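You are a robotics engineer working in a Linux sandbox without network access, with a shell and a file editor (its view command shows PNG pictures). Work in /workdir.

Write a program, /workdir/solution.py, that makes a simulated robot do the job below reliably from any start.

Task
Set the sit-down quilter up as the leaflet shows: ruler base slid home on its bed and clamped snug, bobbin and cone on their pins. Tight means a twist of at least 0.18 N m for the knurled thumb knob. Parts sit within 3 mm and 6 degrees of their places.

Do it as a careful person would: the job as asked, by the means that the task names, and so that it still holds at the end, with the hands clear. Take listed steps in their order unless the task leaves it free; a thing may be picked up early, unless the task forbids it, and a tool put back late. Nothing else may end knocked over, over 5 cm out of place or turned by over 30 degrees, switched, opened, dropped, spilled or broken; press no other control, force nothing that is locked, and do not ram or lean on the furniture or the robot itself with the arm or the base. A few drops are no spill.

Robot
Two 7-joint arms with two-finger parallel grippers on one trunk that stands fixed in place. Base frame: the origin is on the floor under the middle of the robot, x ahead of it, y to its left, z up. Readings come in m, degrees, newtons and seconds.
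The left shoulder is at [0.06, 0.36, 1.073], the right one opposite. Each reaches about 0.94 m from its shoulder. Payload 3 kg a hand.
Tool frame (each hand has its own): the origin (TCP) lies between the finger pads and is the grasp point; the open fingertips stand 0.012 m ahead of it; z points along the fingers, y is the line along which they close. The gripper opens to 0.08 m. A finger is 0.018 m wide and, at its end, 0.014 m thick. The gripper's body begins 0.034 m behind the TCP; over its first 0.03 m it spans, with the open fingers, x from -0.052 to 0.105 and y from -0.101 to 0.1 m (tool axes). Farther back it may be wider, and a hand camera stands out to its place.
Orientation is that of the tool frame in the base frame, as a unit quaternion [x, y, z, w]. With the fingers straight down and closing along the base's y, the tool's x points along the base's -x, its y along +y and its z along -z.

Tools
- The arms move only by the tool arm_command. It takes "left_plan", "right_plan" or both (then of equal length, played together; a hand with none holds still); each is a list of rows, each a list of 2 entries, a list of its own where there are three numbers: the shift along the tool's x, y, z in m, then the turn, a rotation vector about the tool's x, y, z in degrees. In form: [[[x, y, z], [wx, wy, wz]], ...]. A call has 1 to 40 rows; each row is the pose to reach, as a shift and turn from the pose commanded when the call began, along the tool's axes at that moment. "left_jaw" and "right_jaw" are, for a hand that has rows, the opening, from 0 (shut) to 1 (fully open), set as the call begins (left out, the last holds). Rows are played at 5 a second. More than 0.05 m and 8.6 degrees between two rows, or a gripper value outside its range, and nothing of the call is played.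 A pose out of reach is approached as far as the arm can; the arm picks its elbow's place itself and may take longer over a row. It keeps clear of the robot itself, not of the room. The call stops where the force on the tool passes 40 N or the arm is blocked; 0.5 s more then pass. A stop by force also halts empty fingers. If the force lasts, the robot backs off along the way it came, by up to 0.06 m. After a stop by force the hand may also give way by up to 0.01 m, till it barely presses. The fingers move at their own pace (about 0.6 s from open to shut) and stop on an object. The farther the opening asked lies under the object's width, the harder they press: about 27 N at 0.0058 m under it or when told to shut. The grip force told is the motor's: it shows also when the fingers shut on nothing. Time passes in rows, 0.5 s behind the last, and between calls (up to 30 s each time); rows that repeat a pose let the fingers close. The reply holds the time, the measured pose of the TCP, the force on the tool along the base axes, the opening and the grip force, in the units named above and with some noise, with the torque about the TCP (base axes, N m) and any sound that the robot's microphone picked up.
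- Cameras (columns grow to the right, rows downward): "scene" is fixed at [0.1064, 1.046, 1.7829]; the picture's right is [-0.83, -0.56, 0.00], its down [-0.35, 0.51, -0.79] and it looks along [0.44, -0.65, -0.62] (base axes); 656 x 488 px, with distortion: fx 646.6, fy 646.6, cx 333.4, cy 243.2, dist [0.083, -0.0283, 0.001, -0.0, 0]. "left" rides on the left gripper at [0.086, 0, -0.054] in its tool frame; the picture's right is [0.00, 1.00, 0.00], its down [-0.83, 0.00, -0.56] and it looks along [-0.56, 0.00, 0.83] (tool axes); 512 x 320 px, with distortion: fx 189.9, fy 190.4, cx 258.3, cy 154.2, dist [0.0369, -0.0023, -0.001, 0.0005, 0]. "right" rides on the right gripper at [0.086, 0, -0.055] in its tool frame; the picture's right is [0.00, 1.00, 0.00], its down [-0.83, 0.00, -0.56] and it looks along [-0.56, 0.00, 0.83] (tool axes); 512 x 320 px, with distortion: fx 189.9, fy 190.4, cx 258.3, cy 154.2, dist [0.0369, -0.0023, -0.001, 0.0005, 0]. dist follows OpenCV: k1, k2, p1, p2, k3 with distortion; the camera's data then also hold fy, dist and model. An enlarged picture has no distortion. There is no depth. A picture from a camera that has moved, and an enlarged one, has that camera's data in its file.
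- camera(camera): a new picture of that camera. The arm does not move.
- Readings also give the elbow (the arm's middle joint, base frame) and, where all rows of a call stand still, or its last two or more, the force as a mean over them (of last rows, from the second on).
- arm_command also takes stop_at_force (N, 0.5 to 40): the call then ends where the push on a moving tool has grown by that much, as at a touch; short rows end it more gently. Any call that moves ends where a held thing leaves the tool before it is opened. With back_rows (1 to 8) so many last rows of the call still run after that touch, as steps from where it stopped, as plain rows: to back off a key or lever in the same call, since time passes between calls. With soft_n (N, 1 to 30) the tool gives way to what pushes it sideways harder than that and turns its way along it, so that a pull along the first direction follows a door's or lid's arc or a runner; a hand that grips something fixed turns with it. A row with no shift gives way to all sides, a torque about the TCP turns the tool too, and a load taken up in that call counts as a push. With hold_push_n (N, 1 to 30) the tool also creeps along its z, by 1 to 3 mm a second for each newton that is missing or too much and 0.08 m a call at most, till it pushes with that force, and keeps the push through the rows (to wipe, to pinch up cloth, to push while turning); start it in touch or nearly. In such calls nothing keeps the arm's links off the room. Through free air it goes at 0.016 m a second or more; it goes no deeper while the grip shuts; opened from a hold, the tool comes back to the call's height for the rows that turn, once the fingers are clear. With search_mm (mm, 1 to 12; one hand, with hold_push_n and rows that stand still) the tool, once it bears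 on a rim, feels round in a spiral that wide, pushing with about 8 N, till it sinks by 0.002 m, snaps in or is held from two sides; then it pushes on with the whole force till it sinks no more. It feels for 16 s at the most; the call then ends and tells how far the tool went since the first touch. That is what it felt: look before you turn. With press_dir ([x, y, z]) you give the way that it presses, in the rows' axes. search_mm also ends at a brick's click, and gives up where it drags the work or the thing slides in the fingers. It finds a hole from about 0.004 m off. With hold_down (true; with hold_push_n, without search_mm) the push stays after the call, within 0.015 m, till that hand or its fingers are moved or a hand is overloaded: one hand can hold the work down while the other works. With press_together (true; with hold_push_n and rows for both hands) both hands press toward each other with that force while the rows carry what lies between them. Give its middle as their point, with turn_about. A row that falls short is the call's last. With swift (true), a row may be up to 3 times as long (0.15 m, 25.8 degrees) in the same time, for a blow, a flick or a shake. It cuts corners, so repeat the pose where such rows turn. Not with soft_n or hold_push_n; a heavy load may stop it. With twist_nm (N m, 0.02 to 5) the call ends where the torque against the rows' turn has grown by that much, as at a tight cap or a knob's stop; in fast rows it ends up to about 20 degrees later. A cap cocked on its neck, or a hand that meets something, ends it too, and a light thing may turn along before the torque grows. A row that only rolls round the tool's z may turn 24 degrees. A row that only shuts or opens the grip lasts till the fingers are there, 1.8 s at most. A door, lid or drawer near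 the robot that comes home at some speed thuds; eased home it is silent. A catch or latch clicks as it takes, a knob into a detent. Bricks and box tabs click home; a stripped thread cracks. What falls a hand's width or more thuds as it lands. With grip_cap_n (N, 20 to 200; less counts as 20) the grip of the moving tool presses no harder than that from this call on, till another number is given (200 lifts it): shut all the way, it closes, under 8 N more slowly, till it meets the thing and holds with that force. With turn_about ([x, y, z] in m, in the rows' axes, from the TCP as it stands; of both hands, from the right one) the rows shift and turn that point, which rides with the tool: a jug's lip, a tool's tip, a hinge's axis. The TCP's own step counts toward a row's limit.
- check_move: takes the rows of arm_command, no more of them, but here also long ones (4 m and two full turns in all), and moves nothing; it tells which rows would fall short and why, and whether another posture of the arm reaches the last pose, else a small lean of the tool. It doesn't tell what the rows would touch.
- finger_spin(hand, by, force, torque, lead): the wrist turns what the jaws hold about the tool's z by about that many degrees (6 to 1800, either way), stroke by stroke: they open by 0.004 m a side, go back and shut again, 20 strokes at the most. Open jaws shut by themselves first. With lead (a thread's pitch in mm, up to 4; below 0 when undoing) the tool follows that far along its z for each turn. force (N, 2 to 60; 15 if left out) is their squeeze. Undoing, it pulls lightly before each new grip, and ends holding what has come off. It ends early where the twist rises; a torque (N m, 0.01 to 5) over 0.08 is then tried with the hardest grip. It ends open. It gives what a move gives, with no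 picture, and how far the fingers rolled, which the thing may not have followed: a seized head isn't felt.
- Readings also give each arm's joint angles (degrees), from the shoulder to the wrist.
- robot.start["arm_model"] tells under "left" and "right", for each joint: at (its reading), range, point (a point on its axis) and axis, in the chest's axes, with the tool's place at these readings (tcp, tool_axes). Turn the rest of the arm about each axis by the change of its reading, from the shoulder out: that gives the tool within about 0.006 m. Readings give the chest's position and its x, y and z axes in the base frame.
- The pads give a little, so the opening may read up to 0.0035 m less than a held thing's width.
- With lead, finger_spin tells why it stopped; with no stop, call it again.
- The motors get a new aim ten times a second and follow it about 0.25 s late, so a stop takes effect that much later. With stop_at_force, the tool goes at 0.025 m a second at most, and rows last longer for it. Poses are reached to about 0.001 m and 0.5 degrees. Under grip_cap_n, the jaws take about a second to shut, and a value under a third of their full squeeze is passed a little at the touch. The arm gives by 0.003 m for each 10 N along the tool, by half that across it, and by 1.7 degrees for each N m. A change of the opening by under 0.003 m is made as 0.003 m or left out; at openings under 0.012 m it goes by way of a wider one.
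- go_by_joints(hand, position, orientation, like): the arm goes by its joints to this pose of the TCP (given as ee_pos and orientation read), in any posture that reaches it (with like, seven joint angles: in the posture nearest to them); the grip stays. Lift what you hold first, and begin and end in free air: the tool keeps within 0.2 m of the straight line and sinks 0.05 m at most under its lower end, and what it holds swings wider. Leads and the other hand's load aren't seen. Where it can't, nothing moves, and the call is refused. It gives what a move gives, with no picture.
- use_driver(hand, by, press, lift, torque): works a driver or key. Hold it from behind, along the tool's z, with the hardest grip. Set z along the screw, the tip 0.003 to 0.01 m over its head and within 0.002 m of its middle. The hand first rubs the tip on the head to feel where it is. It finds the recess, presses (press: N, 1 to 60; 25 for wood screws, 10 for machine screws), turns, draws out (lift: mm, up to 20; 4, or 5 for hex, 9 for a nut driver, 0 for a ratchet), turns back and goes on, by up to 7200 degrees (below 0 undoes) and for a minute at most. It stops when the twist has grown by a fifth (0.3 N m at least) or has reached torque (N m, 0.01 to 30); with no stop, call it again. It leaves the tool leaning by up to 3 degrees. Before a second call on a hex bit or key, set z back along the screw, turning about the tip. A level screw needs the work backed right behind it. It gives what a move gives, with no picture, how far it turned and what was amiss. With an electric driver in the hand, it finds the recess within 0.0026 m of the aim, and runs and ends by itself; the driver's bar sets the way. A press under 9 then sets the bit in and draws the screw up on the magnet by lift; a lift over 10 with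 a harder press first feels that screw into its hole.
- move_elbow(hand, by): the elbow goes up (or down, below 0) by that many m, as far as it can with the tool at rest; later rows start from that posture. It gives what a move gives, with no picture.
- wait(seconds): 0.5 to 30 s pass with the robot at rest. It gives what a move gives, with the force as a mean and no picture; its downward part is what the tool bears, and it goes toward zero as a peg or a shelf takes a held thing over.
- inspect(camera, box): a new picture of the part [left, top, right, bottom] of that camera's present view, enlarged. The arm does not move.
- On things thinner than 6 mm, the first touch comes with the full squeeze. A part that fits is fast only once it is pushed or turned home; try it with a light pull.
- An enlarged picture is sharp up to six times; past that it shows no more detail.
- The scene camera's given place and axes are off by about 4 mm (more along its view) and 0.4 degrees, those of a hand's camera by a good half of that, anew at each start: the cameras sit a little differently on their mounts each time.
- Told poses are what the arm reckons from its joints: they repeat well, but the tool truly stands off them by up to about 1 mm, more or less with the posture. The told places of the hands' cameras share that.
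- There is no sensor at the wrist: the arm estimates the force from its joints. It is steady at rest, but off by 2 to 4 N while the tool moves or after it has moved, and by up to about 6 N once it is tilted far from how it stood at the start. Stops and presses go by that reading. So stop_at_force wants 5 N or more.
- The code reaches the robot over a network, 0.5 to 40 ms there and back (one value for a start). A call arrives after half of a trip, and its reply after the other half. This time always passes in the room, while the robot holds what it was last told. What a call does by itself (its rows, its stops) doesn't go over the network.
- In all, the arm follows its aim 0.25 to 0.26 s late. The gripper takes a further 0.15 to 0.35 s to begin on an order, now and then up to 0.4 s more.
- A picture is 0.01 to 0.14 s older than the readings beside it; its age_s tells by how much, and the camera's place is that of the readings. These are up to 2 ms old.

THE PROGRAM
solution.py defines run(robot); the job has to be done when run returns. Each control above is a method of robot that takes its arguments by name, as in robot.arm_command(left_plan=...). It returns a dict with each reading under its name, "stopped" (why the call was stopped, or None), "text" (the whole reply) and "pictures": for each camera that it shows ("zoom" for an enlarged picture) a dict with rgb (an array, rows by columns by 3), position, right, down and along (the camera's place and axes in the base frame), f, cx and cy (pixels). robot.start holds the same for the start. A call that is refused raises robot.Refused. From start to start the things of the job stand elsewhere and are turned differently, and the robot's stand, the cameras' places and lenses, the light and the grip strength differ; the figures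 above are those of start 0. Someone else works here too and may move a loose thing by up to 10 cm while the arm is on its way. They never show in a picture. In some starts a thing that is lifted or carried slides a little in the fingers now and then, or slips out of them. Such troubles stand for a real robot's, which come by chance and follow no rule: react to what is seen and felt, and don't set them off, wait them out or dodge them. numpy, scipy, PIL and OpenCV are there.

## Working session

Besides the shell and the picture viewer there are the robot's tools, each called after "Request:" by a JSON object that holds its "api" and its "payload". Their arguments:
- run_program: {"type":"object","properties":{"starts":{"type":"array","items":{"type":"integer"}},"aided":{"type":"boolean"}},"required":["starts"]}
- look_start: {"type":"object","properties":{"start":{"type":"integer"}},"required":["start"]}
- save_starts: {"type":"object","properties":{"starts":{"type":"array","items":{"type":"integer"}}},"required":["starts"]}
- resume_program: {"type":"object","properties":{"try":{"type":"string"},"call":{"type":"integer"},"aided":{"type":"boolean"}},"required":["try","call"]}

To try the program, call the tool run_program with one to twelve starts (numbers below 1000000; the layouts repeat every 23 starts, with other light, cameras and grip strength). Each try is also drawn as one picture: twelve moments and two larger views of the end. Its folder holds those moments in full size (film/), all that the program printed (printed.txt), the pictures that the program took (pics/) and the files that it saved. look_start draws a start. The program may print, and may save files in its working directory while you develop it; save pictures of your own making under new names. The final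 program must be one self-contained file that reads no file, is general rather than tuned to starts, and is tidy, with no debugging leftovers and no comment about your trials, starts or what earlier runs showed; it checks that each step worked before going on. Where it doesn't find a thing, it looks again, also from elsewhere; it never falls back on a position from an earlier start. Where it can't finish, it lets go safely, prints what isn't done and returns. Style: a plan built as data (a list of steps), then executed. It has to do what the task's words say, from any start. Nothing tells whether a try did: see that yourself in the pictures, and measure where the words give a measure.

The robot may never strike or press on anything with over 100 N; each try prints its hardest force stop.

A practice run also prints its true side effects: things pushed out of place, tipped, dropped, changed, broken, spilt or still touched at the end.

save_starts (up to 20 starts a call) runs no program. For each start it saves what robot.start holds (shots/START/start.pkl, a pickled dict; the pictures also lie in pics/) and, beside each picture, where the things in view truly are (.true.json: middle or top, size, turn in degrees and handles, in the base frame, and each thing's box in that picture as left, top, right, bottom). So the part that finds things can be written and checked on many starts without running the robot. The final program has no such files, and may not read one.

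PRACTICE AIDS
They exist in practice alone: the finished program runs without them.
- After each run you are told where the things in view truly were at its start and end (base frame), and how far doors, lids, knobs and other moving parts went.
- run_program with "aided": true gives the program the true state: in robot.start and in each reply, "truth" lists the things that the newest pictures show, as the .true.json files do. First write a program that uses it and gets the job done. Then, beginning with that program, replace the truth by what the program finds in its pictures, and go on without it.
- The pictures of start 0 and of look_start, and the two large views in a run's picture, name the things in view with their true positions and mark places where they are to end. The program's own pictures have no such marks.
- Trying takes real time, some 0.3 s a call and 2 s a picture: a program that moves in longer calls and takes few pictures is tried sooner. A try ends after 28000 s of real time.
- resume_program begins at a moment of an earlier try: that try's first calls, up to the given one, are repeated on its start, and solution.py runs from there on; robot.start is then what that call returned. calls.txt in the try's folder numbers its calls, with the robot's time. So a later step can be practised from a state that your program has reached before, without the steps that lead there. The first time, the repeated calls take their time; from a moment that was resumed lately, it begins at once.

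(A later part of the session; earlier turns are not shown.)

View /workdir/pics/a.png

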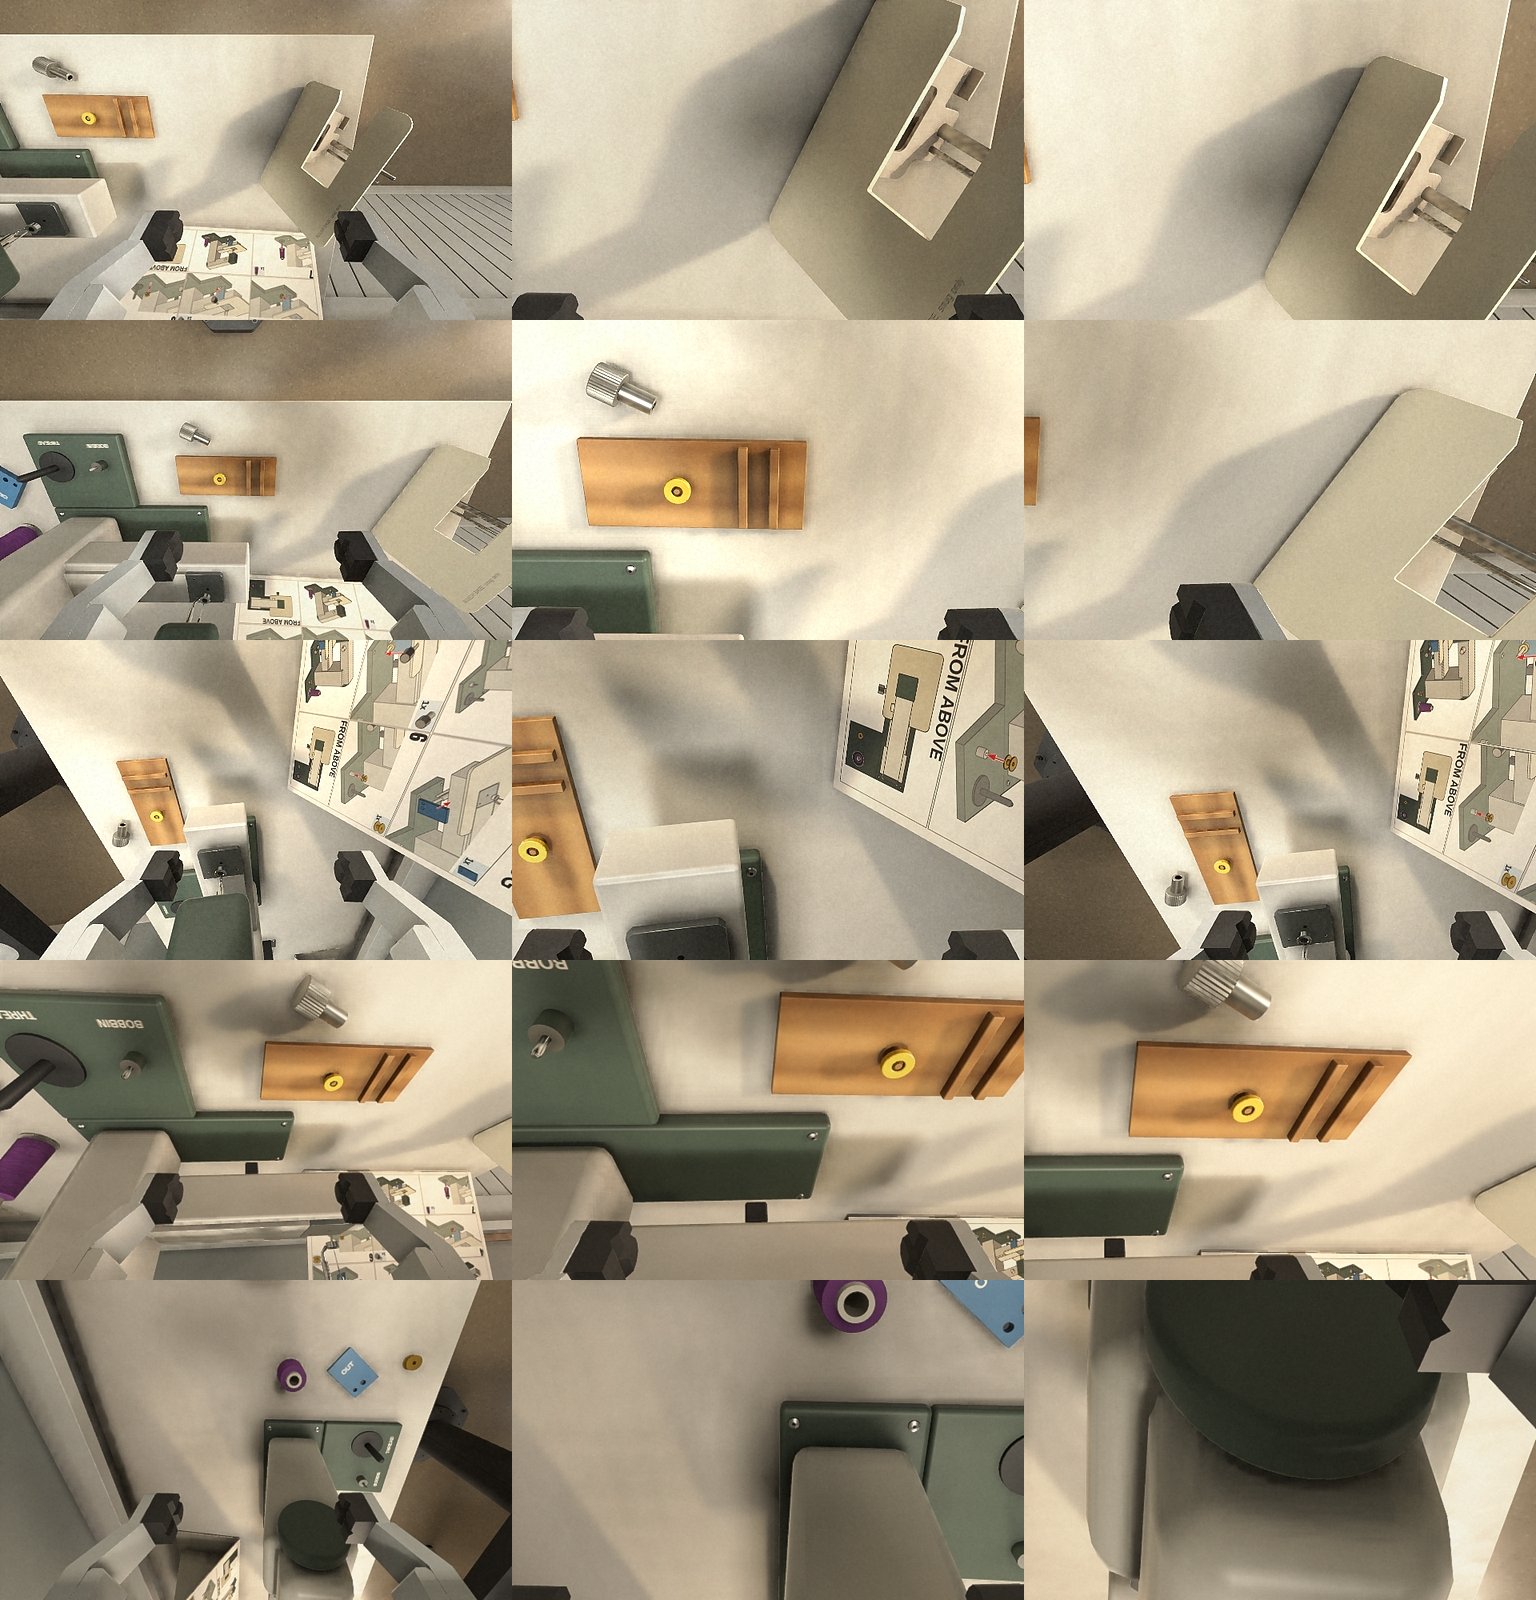

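```bash
cd /workdir/dev; wc -l [a-k]_*.py; cat d_model.py f_find.py g_bench.py
```

```text
   108 a_geom.py
   127 b_kin.py
   347 c_vis.py
   149 d_model.py
   449 e_move.py
   114 f_find.py
   192 g_bench.py
   407 h_handle.py
   150 i_base.py
   210 j_clamp.py
   188 k_job.py
  2441 total


# ---------------------------------------------------------------- what the things look like

TABLE = 0.74

# The machine: origin on the table under the middle of the bed's free end, x to the back, y off that end.
BED_TOP, BED_HALF = 0.14, 0.04
BOBBIN_SEAT, CONE_SEAT = vec(-0.1545, -0.269, 0.033), vec(-0.149, -0.354, 0.0215)
BOBBIN_PIN_LENGTH, CONE_PIN_LENGTH = 0.017, 0.06
BED = Block((-BED_HALF, -0.28, 0.085), (BED_HALF, 0.005, BED_TOP))
UPPER_WORKS = [Block((-0.046, -0.378, 0), (0.046, -0.272, 0.28)),
               Block((-0.033, -0.395, 0.235), (0.033, -0.09, 0.32)),
               Block((-0.036, -0.1, 0.21), (0.036, -0.025, 0.32)),
               Block((-0.05, -0.15, 0.26), (0, -0.115, 0.3)),
               Block((-0.009, -0.08, 0.155), (0.009, -0.05, 0.21))]
FOOT_PLATES = [(-0.06, -0.396, 0.06, -0.09), (-0.209, -0.396, -0.06, -0.232)]
PINS = [post(0.009, -0.015, BOBBIN_PIN_LENGTH, shift(*BOBBIN_SEAT)), post(0.007, 0, CONE_PIN_LENGTH, shift(*CONE_SEAT))]
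MACHINE_BLOCKS = [BED, *UPPER_WORKS] + [Block((*p[:2], 0), (*p[2:], 0.018)) for p in FOOT_PLATES]
FOOT = Outline([prism(rounded(rectangle(*p), 0.004), 0, 0.017) for p in FOOT_PLATES], dark, [BED, *UPPER_WORKS])
NEEDLE_RIM = [(-0.0284, -0.0886), (0.0284, -0.0886), (0.0284, -0.0388), (0.0242, -0.0346), (-0.0242, -0.0346),
              (-0.0284, -0.0388)]
NEEDLE_PLATE, NEEDLE_TOP = (Outline([prism(NEEDLE_RIM, BED_TOP + bottom, BED_TOP + 0.0058)], dark, UPPER_WORKS)
                            for bottom in (0, 0.0057))
CONE_PIN = [Outline([round_solid(0.0298, -0.004, 0) + CONE_SEAT, round_solid(0.006, 0, 0.055) + CONE_SEAT], None)]
BOBBIN_PIN = [Outline([round_solid(0.009, bottom, 0) + BOBBIN_SEAT], None,
                      [post(0.003, 0.0002, BOBBIN_PIN_LENGTH, shift(*BOBBIN_SEAT))]) for bottom in (-0.015, -0.0001)]

TABLE_FRONT, TABLE_END = -0.265, 0.45
TABLE_EDGE = Lines([[(TABLE_FRONT, -0.3, 0), (TABLE_FRONT, 0.42, 0), -X]], bright)
TABLE_TOP = Block((TABLE_FRONT, -1.5, -0.04), (0.4, TABLE_END, 0))
TABLE_FRAME = Block((TABLE_FRONT + 0.03, -1.5, -0.14), (0.4, TABLE_END, -0.04))
REGULATOR = [Block((-0.01, -1.3, 0), (0.4, -0.6, 0.07)), Block((-0.22, -1.3, 0), (0, -0.6, 0.014))]

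# The leaflet: origin in the middle of its lower edge. Unless it is made out, all room that it may take is kept clear.
LEAFLET_FACE = turn(Y, 29) @ aimed((0, 0, 0), X, Y)
LEAFLET = Block((-0.212, 0, -0.003), (0.212, 0.302, 0.12), 0, LEAFLET_FACE)
LEAFLET_ROOM = Block((-0.29, 0, 0), (0.29, 0.34, 0.2), 0, shift(0.08, 0.16) @ LEAFLET_FACE)
LEAFLET_MARKS = [Outline([apply(LEAFLET_FACE, prism(rectangle(*patch), 0, 0.0001)) for patch in patches], tint)
                 for tint, patches in ((None, [(-0.211, 0, 0.211, 0.299)]), (dark, [
                     (-0.188, 0.28, 0.199, 0.293), (-0.188, 0.009, -0.153, 0.045), (-0.153, 0.199, -0.134, 0.227),
                     (0.013, 0.052, 0.035, 0.072), (-0.12, 0.047, -0.103, 0.064), (0.158, 0.23, 0.178, 0.25)]))]

# The ruler base: origin on the plate's underside at the end of its slot, with the machine's axes when it is on.
PLATE, SLOT_HALF = 0.006, 0.029
FRONT, BACK, OPEN_END, SHUT_END = -0.075, 0.105, -0.14, 0.09
STUD, GUIDE = vec(-0.0808, -0.0552, -0.068), vec(-0.065, -0.0372, -0.068)
BRACKET = [Block((0.04, -0.086, 0), (0.058, 0.002, -0.004)), Block((0.04, -0.086, 0), (0.045, 0.002, -0.062)),
           Block((0.04, -0.075, 0), (0.045, -0.022, -0.082)), Block((0.028, -0.112, -0.052), (0.046, -0.08, -0.062))]
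RODS = Block(STUD + (0, -0.007, -0.007), (0.04, GUIDE[1] + 0.004, STUD[2] + 0.007))
PLATE_RIM = rounded([(FRONT, OPEN_END), (-0.0345, OPEN_END), (-SLOT_HALF, -0.1275), (-SLOT_HALF, 0), (SLOT_HALF, 0),
                     (SLOT_HALF, -0.1275), (0.0345, OPEN_END), (BACK, OPEN_END), (BACK, SHUT_END), (FRONT, SHUT_END)],
                    [0.016, 0, 0, 0, 0, 0, 0, 0.016, 0.016, 0.016])
PLATE_FACES = Faces(*(Outline([prism(PLATE_RIM, z, z + 0.0003)], cream, [RODS, *BRACKET]) for z in (0, PLATE - 0.0003)))
PLATE_TOP = Outline([prism(PLATE_RIM, 0, PLATE)], cream, keep=lambda points: points[:, 2] > PLATE - 1e-4)
PLATE_BLOCKS = [Block((FRONT, OPEN_END, 0), (BACK, SHUT_END, PLATE))]


def rod(tip, radius, start, end, end_radius=None):
    """A round solid along x, from start to end behind a rod's tip."""
    return round_solid(radius, start, end, end_radius)[..., [2, 0, 1]] + tip


ROD_ENDS = [Outline([rod(STUD, 0.0029, 0, 0.0015, 0.0034), rod(STUD, 0.004, 0.003, 0.04), rod(STUD, 0.0061, 0.04, 0.05),
                     rod(GUIDE, 0.0017, 0, 0.002, 0.003), rod(GUIDE, 0.003, 0.002, 0.04)], None, PLATE_BLOCKS,
                    lambda points: points[:, 0] < -0.034),
            Outline([rod(STUD, 0.0029, 0, 0.0001), rod(GUIDE, 0.0017, 0, 0.0001)], None, PLATE_BLOCKS)]


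def discs(spots, z, tint, hiders=()):
    return Outline([round_solid(r, z - 0.0001, z + 0.0001, at=(x, y)) for x, y, r in spots], tint, hiders)


class Part:
    """A loose thing.

    Its features are outlines to look for and its blocks the room it takes. Each of its stances lists
    the poses in which it rests on one side. Its twins are poses with the same outline, which only its
    marks tell apart. A part without a tint of its own has a cue instead, by which it is recognised.
    """

    def __init__(self, name, features, blocks, stances, middle, radius, marks=(), twins=(), turned=True, cue=None):
        self.name, self.features, self.blocks, self.stances = name, features, blocks, stances
        self.middle, self.radius, self.marks, self.twins = vec(*middle), radius, list(marks), list(twins)
        self.turned, self.cue = turned, cue or features[0]
        self.looks, self.sure = (features[:1] + [cue], 0.45) if cue else (features[:1], 0.55)
        self.corners = np.vstack([block.points() for block in blocks])

    def centre(self, pose):
        return apply(pose, self.middle)


def all_round(rest, last=360, step=10):
    return [turn(Z, yaw) @ rest for yaw in range(0, last, step)]


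UPRIGHT = [np.eye(4)]


BASE_UPTURNED = shift(-0.015, -0.025, PLATE) @ turn(X, 180)
BASE_LEANING = shift(0.053, 0.025) @ turn(Y, 54) @ shift(-BACK)
BASE = Part("ruler base", [PLATE_FACES], PLATE_BLOCKS + BRACKET + [RODS],
            [all_round(rest, step=8) for rest in (BASE_UPTURNED, BASE_LEANING)], (0.015, -0.025, 0), 0.14, turned=False)

# The jaw: origin in the middle of the face marked OUT, y toward its top.
JAW_THICK, JAW_HOLES = 0.01, [(0.002, -0.025, 0.0045), (-0.016, -0.025, 0.0036)]
JAW_FLIP = shift(z=-JAW_THICK) @ turn(Y, 180)
JAW_STANDING = shift(0, -0.005, 0.038) @ turn(X, 90)
JAW_CORE = Block((-0.026, -0.038, -0.0095), (0.026, 0.038, -0.0005))
JAW = Part("clamp jaw", [Outline([prism(rectangle(-0.026, -0.038, 0.026, 0.038), -JAW_THICK, 0)], blue)],
           [Block((-0.026, -0.038, -JAW_THICK), (0.026, 0.038, 0))],
           [all_round(rest, 180) for rest in (shift(z=JAW_THICK), JAW_STANDING, shift(0, -0.005, 0.026) @ aimed((0, 0, 0), -Y, Z))],
           (0, 0, -0.005), 0.04, [discs(JAW_HOLES, z, unblue, [JAW_CORE]) for z in (0, -JAW_THICK)],
           [turn(Z, 180), JAW_FLIP, JAW_FLIP @ turn(Z, 180)], turned=False)

# The turned parts: origin in the middle of the face that they stand on.
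WASHER_THICK, KNOB_HEAD, KNOB_LENGTH, BOBBIN_HEIGHT = 0.0049, 0.0202, 0.048, 0.011
KNOB_LYING, CONE_LYING = shift(-0.02, 0, 0.0137) @ turn(Y, 90), shift(-0.048, 0, 0.0245) @ turn(Y, 93.5)
WASHER = Part("washer", [Outline([round_solid(0.0109, 0, WASHER_THICK)], yellow)], [post(0.0109, 0, WASHER_THICK)],
              [UPRIGHT, all_round(shift(-0.0025, 0, 0.0109) @ turn(Y, 90), 180)], (0, 0, 0.0025), 0.011,
              twins=[shift(z=WASHER_THICK) @ turn(X, 180)])
KNOB = Part("knob", [Outline([round_solid(0.0137, 0, KNOB_HEAD), round_solid(0.0075, KNOB_HEAD, KNOB_LENGTH)], None),
                     discs([(0, 0, 0.00415)], KNOB_LENGTH, dark, [post(0.006, 0, KNOB_LENGTH - 0.0005)])],
            [post(0.014, 0, KNOB_HEAD), post(0.008, 0, KNOB_LENGTH)], [UPRIGHT, all_round(KNOB_LYING)],
            (0, 0, 0.02), 0.022, cue=Outline([round_solid(0.0137, 0, KNOB_HEAD)], busy))
BOBBIN = Part("bobbin", [Outline([round_solid(0.0125, 0, 0.0009), round_solid(0.0045, 0.0009, 0.0101),
                                  round_solid(0.0125, 0.0101, BOBBIN_HEIGHT)], brass)],
              [post(0.0125, 0, BOBBIN_HEIGHT)], [UPRIGHT, all_round(shift(-0.0055, 0, 0.0125) @ turn(Y, 90), 180)],
              (0, 0, 0.0055), 0.013, twins=[shift(z=BOBBIN_HEIGHT) @ turn(X, 180)])
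CONE = Part("cone", [Outline([round_solid(0.0235, 0.0088, 0.0868, 0.019)], purple)],
            [post(0.0245, 0, 0.05), post(0.0215, 0, 0.087), post(0.011, 0, 0.1)], [UPRIGHT, all_round(CONE_LYING)],
            (0, 0, 0.048), 0.035)

# The board that the clamp's parts are laid out on: origin under the jaw, by which it is found.
BOARD_TOP, RISER_TOP = 0.008, 0.016
WASHER_PLACE, KNOB_PLACE = shift(0.067), shift(0.119)
RISERS = [Block((-0.02, -0.03, 0), (0.02, 0.03, RISER_TOP)), post(0.009, 0, RISER_TOP, WASHER_PLACE),
          post(0.003, 0, 0.0215, WASHER_PLACE)]
BOARD = Part("parts board", [Outline([JAW.features[0].solids[0] + (RISER_TOP + JAW_THICK) * Z], blue)],
             [Block((-0.04, -0.04, 0), (0.141, 0.04, BOARD_TOP))], [all_round(np.eye(4), 180)], (0, 0, 0.021), 0.04,
             [Outline([prism(rectangle(-0.04, -0.04, 0.141, 0.04), 0, BOARD_TOP)], brassy),
              Outline([apply(WASHER_PLACE, round_solid(0.0109, RISER_TOP, RISER_TOP + WASHER_THICK))], yellow)],
             [turn(Z, 180)], turned=False)
LOOSE = [BASE, JAW, WASHER, KNOB, BOBBIN, CONE]
NAMES = tuple(part.name for part in LOOSE)


def underside(part, pose):
    return min(block.at(pose).bottom for block in part.blocks)


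# ---------------------------------------------------------------- finding things

def likely_spots(part, views, spots, hiders, count):
    """Where, on a grid (rows, columns, 3) of spots, the pictures show a patch of the part's tint and size."""
    tint, cell = part.cue.tint, norm(spots[0, 0] - spots[0, 1])
    best = np.zeros(spots.shape[:2])
    for view in views:
        seen = view.shows(spots, hiders)
        if seen.any():
            strength = view.sample(tint, 0.7, view.project(spots))
            patch, around = (ndimage.gaussian_filter(strength * seen, k * part.radius / cell)
                             / (ndimage.gaussian_filter(1.0 * seen, k * part.radius / cell) + 1e-6) for k in (0.4, 1.2))
            best = np.maximum(best, seen * (patch - np.maximum(around, np.median(strength[seen]))))
    peaks = np.argwhere((best == ndimage.maximum_filter(best, int(1.5 * part.radius / cell))) & (best > 0.004))
    return [spots[tuple(peak)] for peak in sorted(peaks, key=lambda peak: -best[tuple(peak)])[:count]]


def sharpest(views, point, hiders):
    """The views that show a point best, one for each place of a camera."""
    chosen = []
    for view in sorted(views, key=lambda view: norm(view.eye - point) / view.f):
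        if view.shows(point, hiders, 12) and all(norm(view.eye - other.eye) > 0.01 for other in chosen):
            chosen.append(view)
    return chosen


def evidence(features, pose, views, width, hiders=()):
    """How well (up to 1) the tints inside and outside of the outlines agree with the pose."""
    return scan(features, views, [pose], np.zeros((1, 3)), width, hiders)[0]


def knurling(pose, view):
    """How plainly (up to 1) the side of the knob's head that faces the camera shows its ribs."""
    x, y, _ = apply(inv(pose), view.eye)
    around, along_axis = np.meshgrid(np.arctan2(y, x) + np.linspace(-0.9, 0.9, 60), np.linspace(0.006, 0.014, 7))
    points = apply(pose, np.stack([0.0137 * np.cos(around), 0.0137 * np.sin(around), along_axis], -1))
    slope = np.tanh(np.diff(view.sample(bright, 0.7, view.project(points)).mean(0)) / 0.003)
    return min(1.3 * np.mean(np.abs(slope) - np.abs(ndimage.gaussian_filter(slope, 3))), 1)


def likeness(part, pose, view, width, hiders):
    """How much (up to 1) what lies within the outline looks like the part."""
    return knurling(pose, view) if part is KNOB else evidence(part.features[:1], pose, [view], width, hiders)


def match(part, stance, view, spot, height, hiders):
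    """The part's best pose of a stance, at a height and near the spot, as (certainty, pose)."""
    spread, step = 0.5 * part.radius + 0.006, 0.0015 + 0.045 * part.radius
    offsets = grid((-spread, spread, step), (-spread, spread, step), (0, 0, 1))
    details = part.features[1:] if stance is UPRIGHT else []
    z = height + part.centre(stance[0])[2]
    x, y, _ = view.eye + (spot - view.eye) * (z - view.eye[2]) / (spot[2] - view.eye[2])
    rests = [shift(x, y, height) @ rest for rest in stance]
    score, pose = scan(part.looks + details, [view], rests, offsets, 0.75 * step, hiders)
    if score < 0.2:
        return 0.0, None
    outline, freedom = part.features[0], level(0.01, 0.0002, 6 if len(stance) > 1 else 0)
    pose, share = fit([outline] + details, pose, [view], freedom, 1.2 * step, hiders)
    pose = right_way_up(part, pose, [view], hiders)
    tints = likeness(part, pose, view, 0.6 * step, hiders)
    if details:
        tints = min(evidence([feature], pose, [view], 0.6 * step, hiders) for feature in part.features)
    in_sight = len(visible_edges(outline, pose, view, 2, hiders)[0]) / max(len(outline.edges(pose, view, 2)[0]), 1)
    return share * tints * min(in_sight / 0.6, 1), pose


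def lean_of(part, pose):
    """The turn (a rotation vector in degrees) that would lay a part level on its nearest side."""
    up = pose[2, :3]
    side = up * (np.abs(up) == np.abs(up).max())
    if part.turned and abs(up[2]) < 0.7:
        side = up * (1, 1, 0)
    axis = np.cross(pose[:3, :3] @ unit(side), Z)
    return np.degrees(np.arcsin(norm(axis))) * axis / max(norm(axis), 1e-9)


def levelled(part, pose):
    centre = shift(*part.centre(pose))
    return centre @ turn(lean_of(part, pose), 1) @ inv(centre) @ pose


def match_freely(part, views, spot, hiders):
    """The part's best pose near the spot, however it may lean, as (certainty, pose). It takes views from two sides."""
    def refined(pose, freedom):
        for reach in (0.25 * part.radius, 0.002):
            pose, share = fit(part.features, pose, views, freedom, reach, hiders, shift(*part.centre(pose)))
        return share * min(likeness(part, pose, view, 0.0015, hiders) for view in views), pose

    tint, step = part.cue.tint, 0.15 * part.radius
    cube = vec(*spot[:2], TABLE) + grid((-0.03, 0.03, 0.002), (-0.03, 0.03, 0.002), (0.002, 0.05, 0.002)).reshape(31, -1, 3)
    strength = 0
    for view in views:
        layer = cv2.GaussianBlur(view.layer(tint, 1.5), (0, 0), 0.4 * part.radius * view.f / view.depth(spot))
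        strength += ndimage.map_coordinates(layer, view.project(cube).T[::-1], order=1, mode="nearest").T
    middle = shift(*cube.reshape(-1, 3)[np.argmax(strength)])
    rests = [middle @ turn(Z, yaw) @ turn(Y, tilt) @ turn(Z, roll) @ shift(*-part.middle)
             for tilt in range(0, 91 if part.twins else 181, 18)
             for yaw in np.linspace(0, 360, int(20 * np.sin(np.radians(tilt))) + 1, endpoint=False)
             for roll in ([0] if part.turned else range(0, 180, 18))]
    offsets = grid(*[(-3 * step, 3 * step, step)] * 3)
    starts = sorted((scan(part.looks, views, [rest], offsets, step, hiders) for rest in rests), key=by_score, reverse=True)
    certainty, pose = max((refined(start, level(0.006, 0.006, 10, 15)) for _, start in starts[:8]), key=by_score)
    flat = refined(levelled(part, pose), level(0.003, 0.003, 4))
    certainty, pose = flat if flat[0] > certainty - 0.05 else (certainty, pose)
    return certainty, right_way_up(part, pose, views, hiders)


def right_way_up(part, pose, views, hiders):
    """Of a pose and its twins, the one that the part's marks bear out."""
    if part.turned and part.twins and pose[2, 2] < 0:
        return pose @ part.twins[0]
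    return max([pose] + [pose @ twin for twin in part.twins], key=lambda pose: evidence(part.marks, pose, views, 0.002, hiders))


# ---------------------------------------------------------------- the bench: what lies where

DOWN = aimed((0, 0, 0), -Z, -X)
# Where a camera stands and what it looks at to search the table (the machine's frame).
VANTAGES = [((-0.27, 0.02, 0.36), (-0.13, 0.02, 0)), ((-0.27, -0.42, 0.36), (-0.1, -0.42, 0)),
            ((0.04, 0.16, 0.34), (0.07, -0.04, 0)), ((0.04, -0.54, 0.34), (0.07, -0.36, 0)),
            ((-0.2, 0.26, 0.38), (-0.05, 0.26, 0)), ((-0.27, -0.16, 0.2), (-0.05, -0.14, 0)),
            ((0.11, -0.2, 0.47), (0.11, -0.18, 0))]

# Ways round the machine's ends, before its bed and past its pins.
DETOURS = [[(0.08, -0.52, 0), (-0.15, -0.52, 0)], [(0.04, 0.19, 0), (-0.18, 0.17, 0)], [(-0.19, -0.1, 0)],
           [(-0.105, -0.25, 0), (-0.105, -0.41, 0)], [(-0.19, -0.22, 0), (-0.19, -0.41, 0)]]


class Bench:
    """The two hands, the machine and the loose things as they were last seen."""

    def __init__(self, robot):
        self.room, readings = Room(), dict(robot.start)
        self.hands = self.left, self.right = [Hand(robot, side, self.room, readings) for side in ("left", "right")]
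        self.left.other, self.right.other = self.right, self.left
        self.machine, self.table_front = None, None
        self.poses, self.views, self.ratings, self.doubted, self.barred = {}, [], {}, set(), []

    def note(self, part, pose):
        self.poses[part] = pose
        self.room.things[part.name] = [block.at(pose) for block in part.blocks]

    def forget(self, part):
        self.room.things.pop(part.name, None)
        self.ratings.clear()

    def locate(self, part):
        if part.name not in self.room.things:
            self.find(part)

    def hiders(self, *skip):
        return self.room.blocks(("table", "stand", "risers", "parts board", "guess") + skip)

    def on_machine(self, pose):
        return inv(self.machine) @ pose

    def nearest_hands(self, point):
        return sorted(self.hands, key=lambda hand: norm(hand.kin.shoulder[:3, 3] - point))

    def stand_by(self, hand):
        rest = moved(DOWN, (0.45, 0.52 * hand.kin.outward, 1.14))
        if apart(hand.pose, rest)[0] > 0.05:
            hand.travel([rest], WIDE_OPEN)

    def face(self, hand, point, eyes):
        """Brings a hand's camera to the first of the places from where it can well look at the point."""
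        options = []
        for rank, eye in enumerate(eyes):
            for roll in (0, 35, -35, 70, -70, 110, -110, 180):
                tool = aimed(eye, point - eye, np.cross(X + Z, point - eye)) @ turn(Z, roll) @ inv(NOMINAL_MOUNT)
                options.append((tool, 0.05 * rank + abs(roll) / 900))
        tool = hand.best_pose(options)
        if tool is not None:
            hand.travel([tool], WIDE_OPEN)
        return tool is not None

    def find_machine(self):
        """Looks down on the table from both sides and finds the machine and the table's edge."""
        for x, middle in ((0.62, 0.03), (0.68, 0.2), (0.68, -0.15)):
            for hand in self.nearest_hands(vec(0, middle * 10, 1)):
                hand.travel([moved(DOWN, (x, middle + 0.25 * hand.kin.outward, 1.14))], WIDE_OPEN)
                if hand.mount is NOMINAL_MOUNT:
                    hand.calibrate()
            self.views = self.left.panorama() + self.right.panorama()
            rests = [on_plane(x + 0.18, middle + 0.12, TABLE, yaw) for yaw in range(-12, 13, 3)]
            _, pose = scan([FOOT, NEEDLE_PLATE], self.views[::3], rests,
                           grid((-0.15, 0.15, 0.008), (-0.28, 0.25, 0.008), (0, 0, 1)), 0.006)
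            pose, share = fit([FOOT, NEEDLE_PLATE, *CONE_PIN], pose, self.views, level(0.02, 0, 4), 0.008)
            if share > 0.45:
                self.place_machine(pose)
                edge, _ = fit([TABLE_EDGE], pose, self.views, vec(0.02, 0, 0, 0, 0, 0), 0.012)
                self.table_front = TABLE_FRONT + self.on_machine(edge)[0, 3]
                self.room.table_front = edge[0, 3] + TABLE_FRONT
                return self.find_leaflet()
        raise Trouble("the machine is not in sight")

    def place_machine(self, pose):
        self.machine = pose
        self.room.things["machine"] = [block.at(pose) for block in MACHINE_BLOCKS]
        self.room.things["pins"] = [block.at(pose) for block in PINS]
        self.room.things["table"] = [block.at(pose) for block in (TABLE_TOP, TABLE_FRAME)]
        self.room.things["regulator"] = [block.at(pose) for block in REGULATOR]
        self.room.detours = [list(apply(pose, points)) for points in DETOURS]

    def find_leaflet(self):
        views, hiders = self.views[:1], self.hiders("leaflet")
        rests = [self.machine @ on_plane(0.15, 0.15, 0, yaw) for yaw in range(-26, 27, 2)]
        _, pose = scan(LEAFLET_MARKS, views, rests, grid((-0.09, 0.06, 0.006), (-0.1, 0.12, 0.006), (0, 0, 1)), 0.005, hiders)
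        pose, share = fit(LEAFLET_MARKS, pose, views, level(0.01, 0, 3), 0.008, hiders)
        print("  leaflet", round(share, 2), self.on_machine(pose)[:2, 3], round(yaw_of(pose)))  # dev
        self.room.things["leaflet"] = [LEAFLET.at(pose) if share > 0.45 else LEAFLET_ROOM.at(self.machine)]
        return pose  # dev

    def could_rest(self, part, pose):
        """Whether a part would lie on something at a pose, and not within it."""
        middle, bottom = part.centre(pose), underside(part, pose)
        lower = self.room.supports(middle, NAMES, -0.002)
        return (all(block.distance(middle) > 0 for block in self.hiders(part.name))
                and (part in (BASE, BOARD) or max(lower, default=TABLE) < bottom + 0.003))

    def resting(self, part, pose):
        """The pose, raised or lowered on to the top that the part nearly lies on."""
        bottom = underside(part, pose)
        gap = min((top - bottom for top in self.room.supports(part.centre(pose), NAMES, part.radius)), key=abs, default=1)
        return moved(pose, gap * Z) if -0.003 < gap < 0.005 else pose

    def match(self, part, views, spot):
        """The part's best pose near the spot, as (certainty, pose). Only a part that was seen before may have toppled."""
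        heights = [TABLE] if part in (BASE, BOARD) else self.room.supports(spot, NAMES, 0.015)
        hiders, best = self.hiders(part.name), (0.0, None)
        stances = part.stances if part in self.poses else part.stances[:1]
        for view, stance, height in itertools.product(sharpest(views, spot, hiders), stances, heights):
            certainty, pose = match(part, stance, view, spot, height, hiders)
            print("    match", part.name, np.round(spot, 3), height, round(certainty, 2))  # dev
            if certainty > best[0] and self.could_rest(part, pose):
                best = certainty, pose
        return best

    def examine(self, part, guess):
        """Looks closely from two sides at a part that may lean on something; gives (certainty, pose), or None."""
        point, hiders, views = part.centre(guess), self.hiders(part.name), []
        eyes = [point - 0.19 * (self.machine @ turn(Z, yaw) @ turn(Y, rise))[:3, 0]
                for rise in (58, 38, 22) for yaw in (-45, 45, 0, -90, 90)]
        eyes = [eye for eye in eyes if not any(block.hides(eye, point) for block in hiders)]
        self.room.things["guess"] = [block.at(guess) for block in part.blocks]
        for hand in self.nearest_hands(point):
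            while eyes and len(views) < 2:
                self.stand_by(hand.other)
                if not self.face(hand, point, eyes):
                    break
                views.append(hand.look(point, 1.5 * part.radius + 0.02))
                eyes = [eye for eye in eyes if norm(eye - views[-1].eye) > 0.1]
        del self.room.things["guess"]
        if len(views) < 2:
            return None
        certainty, pose = match_freely(part, views, point, hiders)
        return certainty, self.resting(part, pose)

    def search(self, part, views, hand=None):
        """Notes the part where the views show it; a hand's camera, if given, enlarges each likely spot."""
        xs, ys = np.meshgrid(np.arange(-0.26, 0.17, 0.004), np.arange(-0.6, 0.44, 0.004))
        spots = apply(self.machine, np.stack([xs, ys, 0 * xs + 0.006 + part.centre(part.stances[0][0])[2]], -1))
        likely = likely_spots(part, views, spots, self.hiders(part.name), 5)
        if part is BASE:
            likely = list(spots[-35:60:-35, 12:-20:32].reshape(-1, 3))
        if part is KNOB and BOARD in self.poses and KNOB not in self.poses:
            likely = [apply(self.poses[BOARD] @ KNOB_PLACE, 0.028 * Z)] + likely
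        may_lean, best = hand and part in self.poses and part not in (BASE, BOARD), (0.0, None)
        for spot in ([part.centre(self.poses[part])] if part in self.poses else []) + likely:
            seen = self.match(part, [hand.look(spot, 3 * part.radius)] if hand and part is not BASE else views, spot)
            best = max(best, seen, key=by_score)
            if best[0] > (0.82 if may_lean else part.sure):
                break
        if may_lean and 0.25 < best[0] <= 0.82:
            best = self.examine(part, best[1]) or best
            print("  examined", part.name, round(best[0], 2), np.round(part.centre(best[1]), 3), round(norm(lean_of(part, best[1]))), round(underside(part, best[1]) - TABLE, 4))  # dev
        if best[0] > part.sure:
            self.note(part, best[1])
        return best[0] > part.sure

    def find(self, part):
        """Looks for a part from one vantage after another, those near its last place first."""
        self.forget(part)
        last = [part.centre(self.poses[part])] if part in self.poses else []
        vantages = [apply(self.machine, pair) for pair in VANTAGES]
        for eye, point in sorted(vantages, key=lambda pair: sum(norm(pair[1] - spot) for spot in last)):
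            eyes = [eye + offset for offset in (0 * X, 0.05 * Z, -0.05 * X, 0.1 * Z - 0.08 * X)]
            for hand in self.nearest_hands(eye):
                self.stand_by(hand.other)
                if self.face(hand, point, eyes):
                    views = [hand.look(point, 1)] + [hand.look(spot, 0.14) for spot in [point] + last]
                    if self.search(part, views, hand):
                        return
                    break
        raise Trouble(f"the {part.name} is not to be seen")

    def take_stock(self):
        """Finds the machine and every loose thing."""
        self.find_machine()
        if not self.search(BOARD, self.views):
            self.find(BOARD)
        self.room.things["risers"] = [block.at(self.poses[BOARD]) for block in RISERS]
        for part in [part for part in (JAW, BASE, CONE, WASHER, KNOB, BOBBIN) if not self.search(part, self.views)]:
            self.find(part)
```

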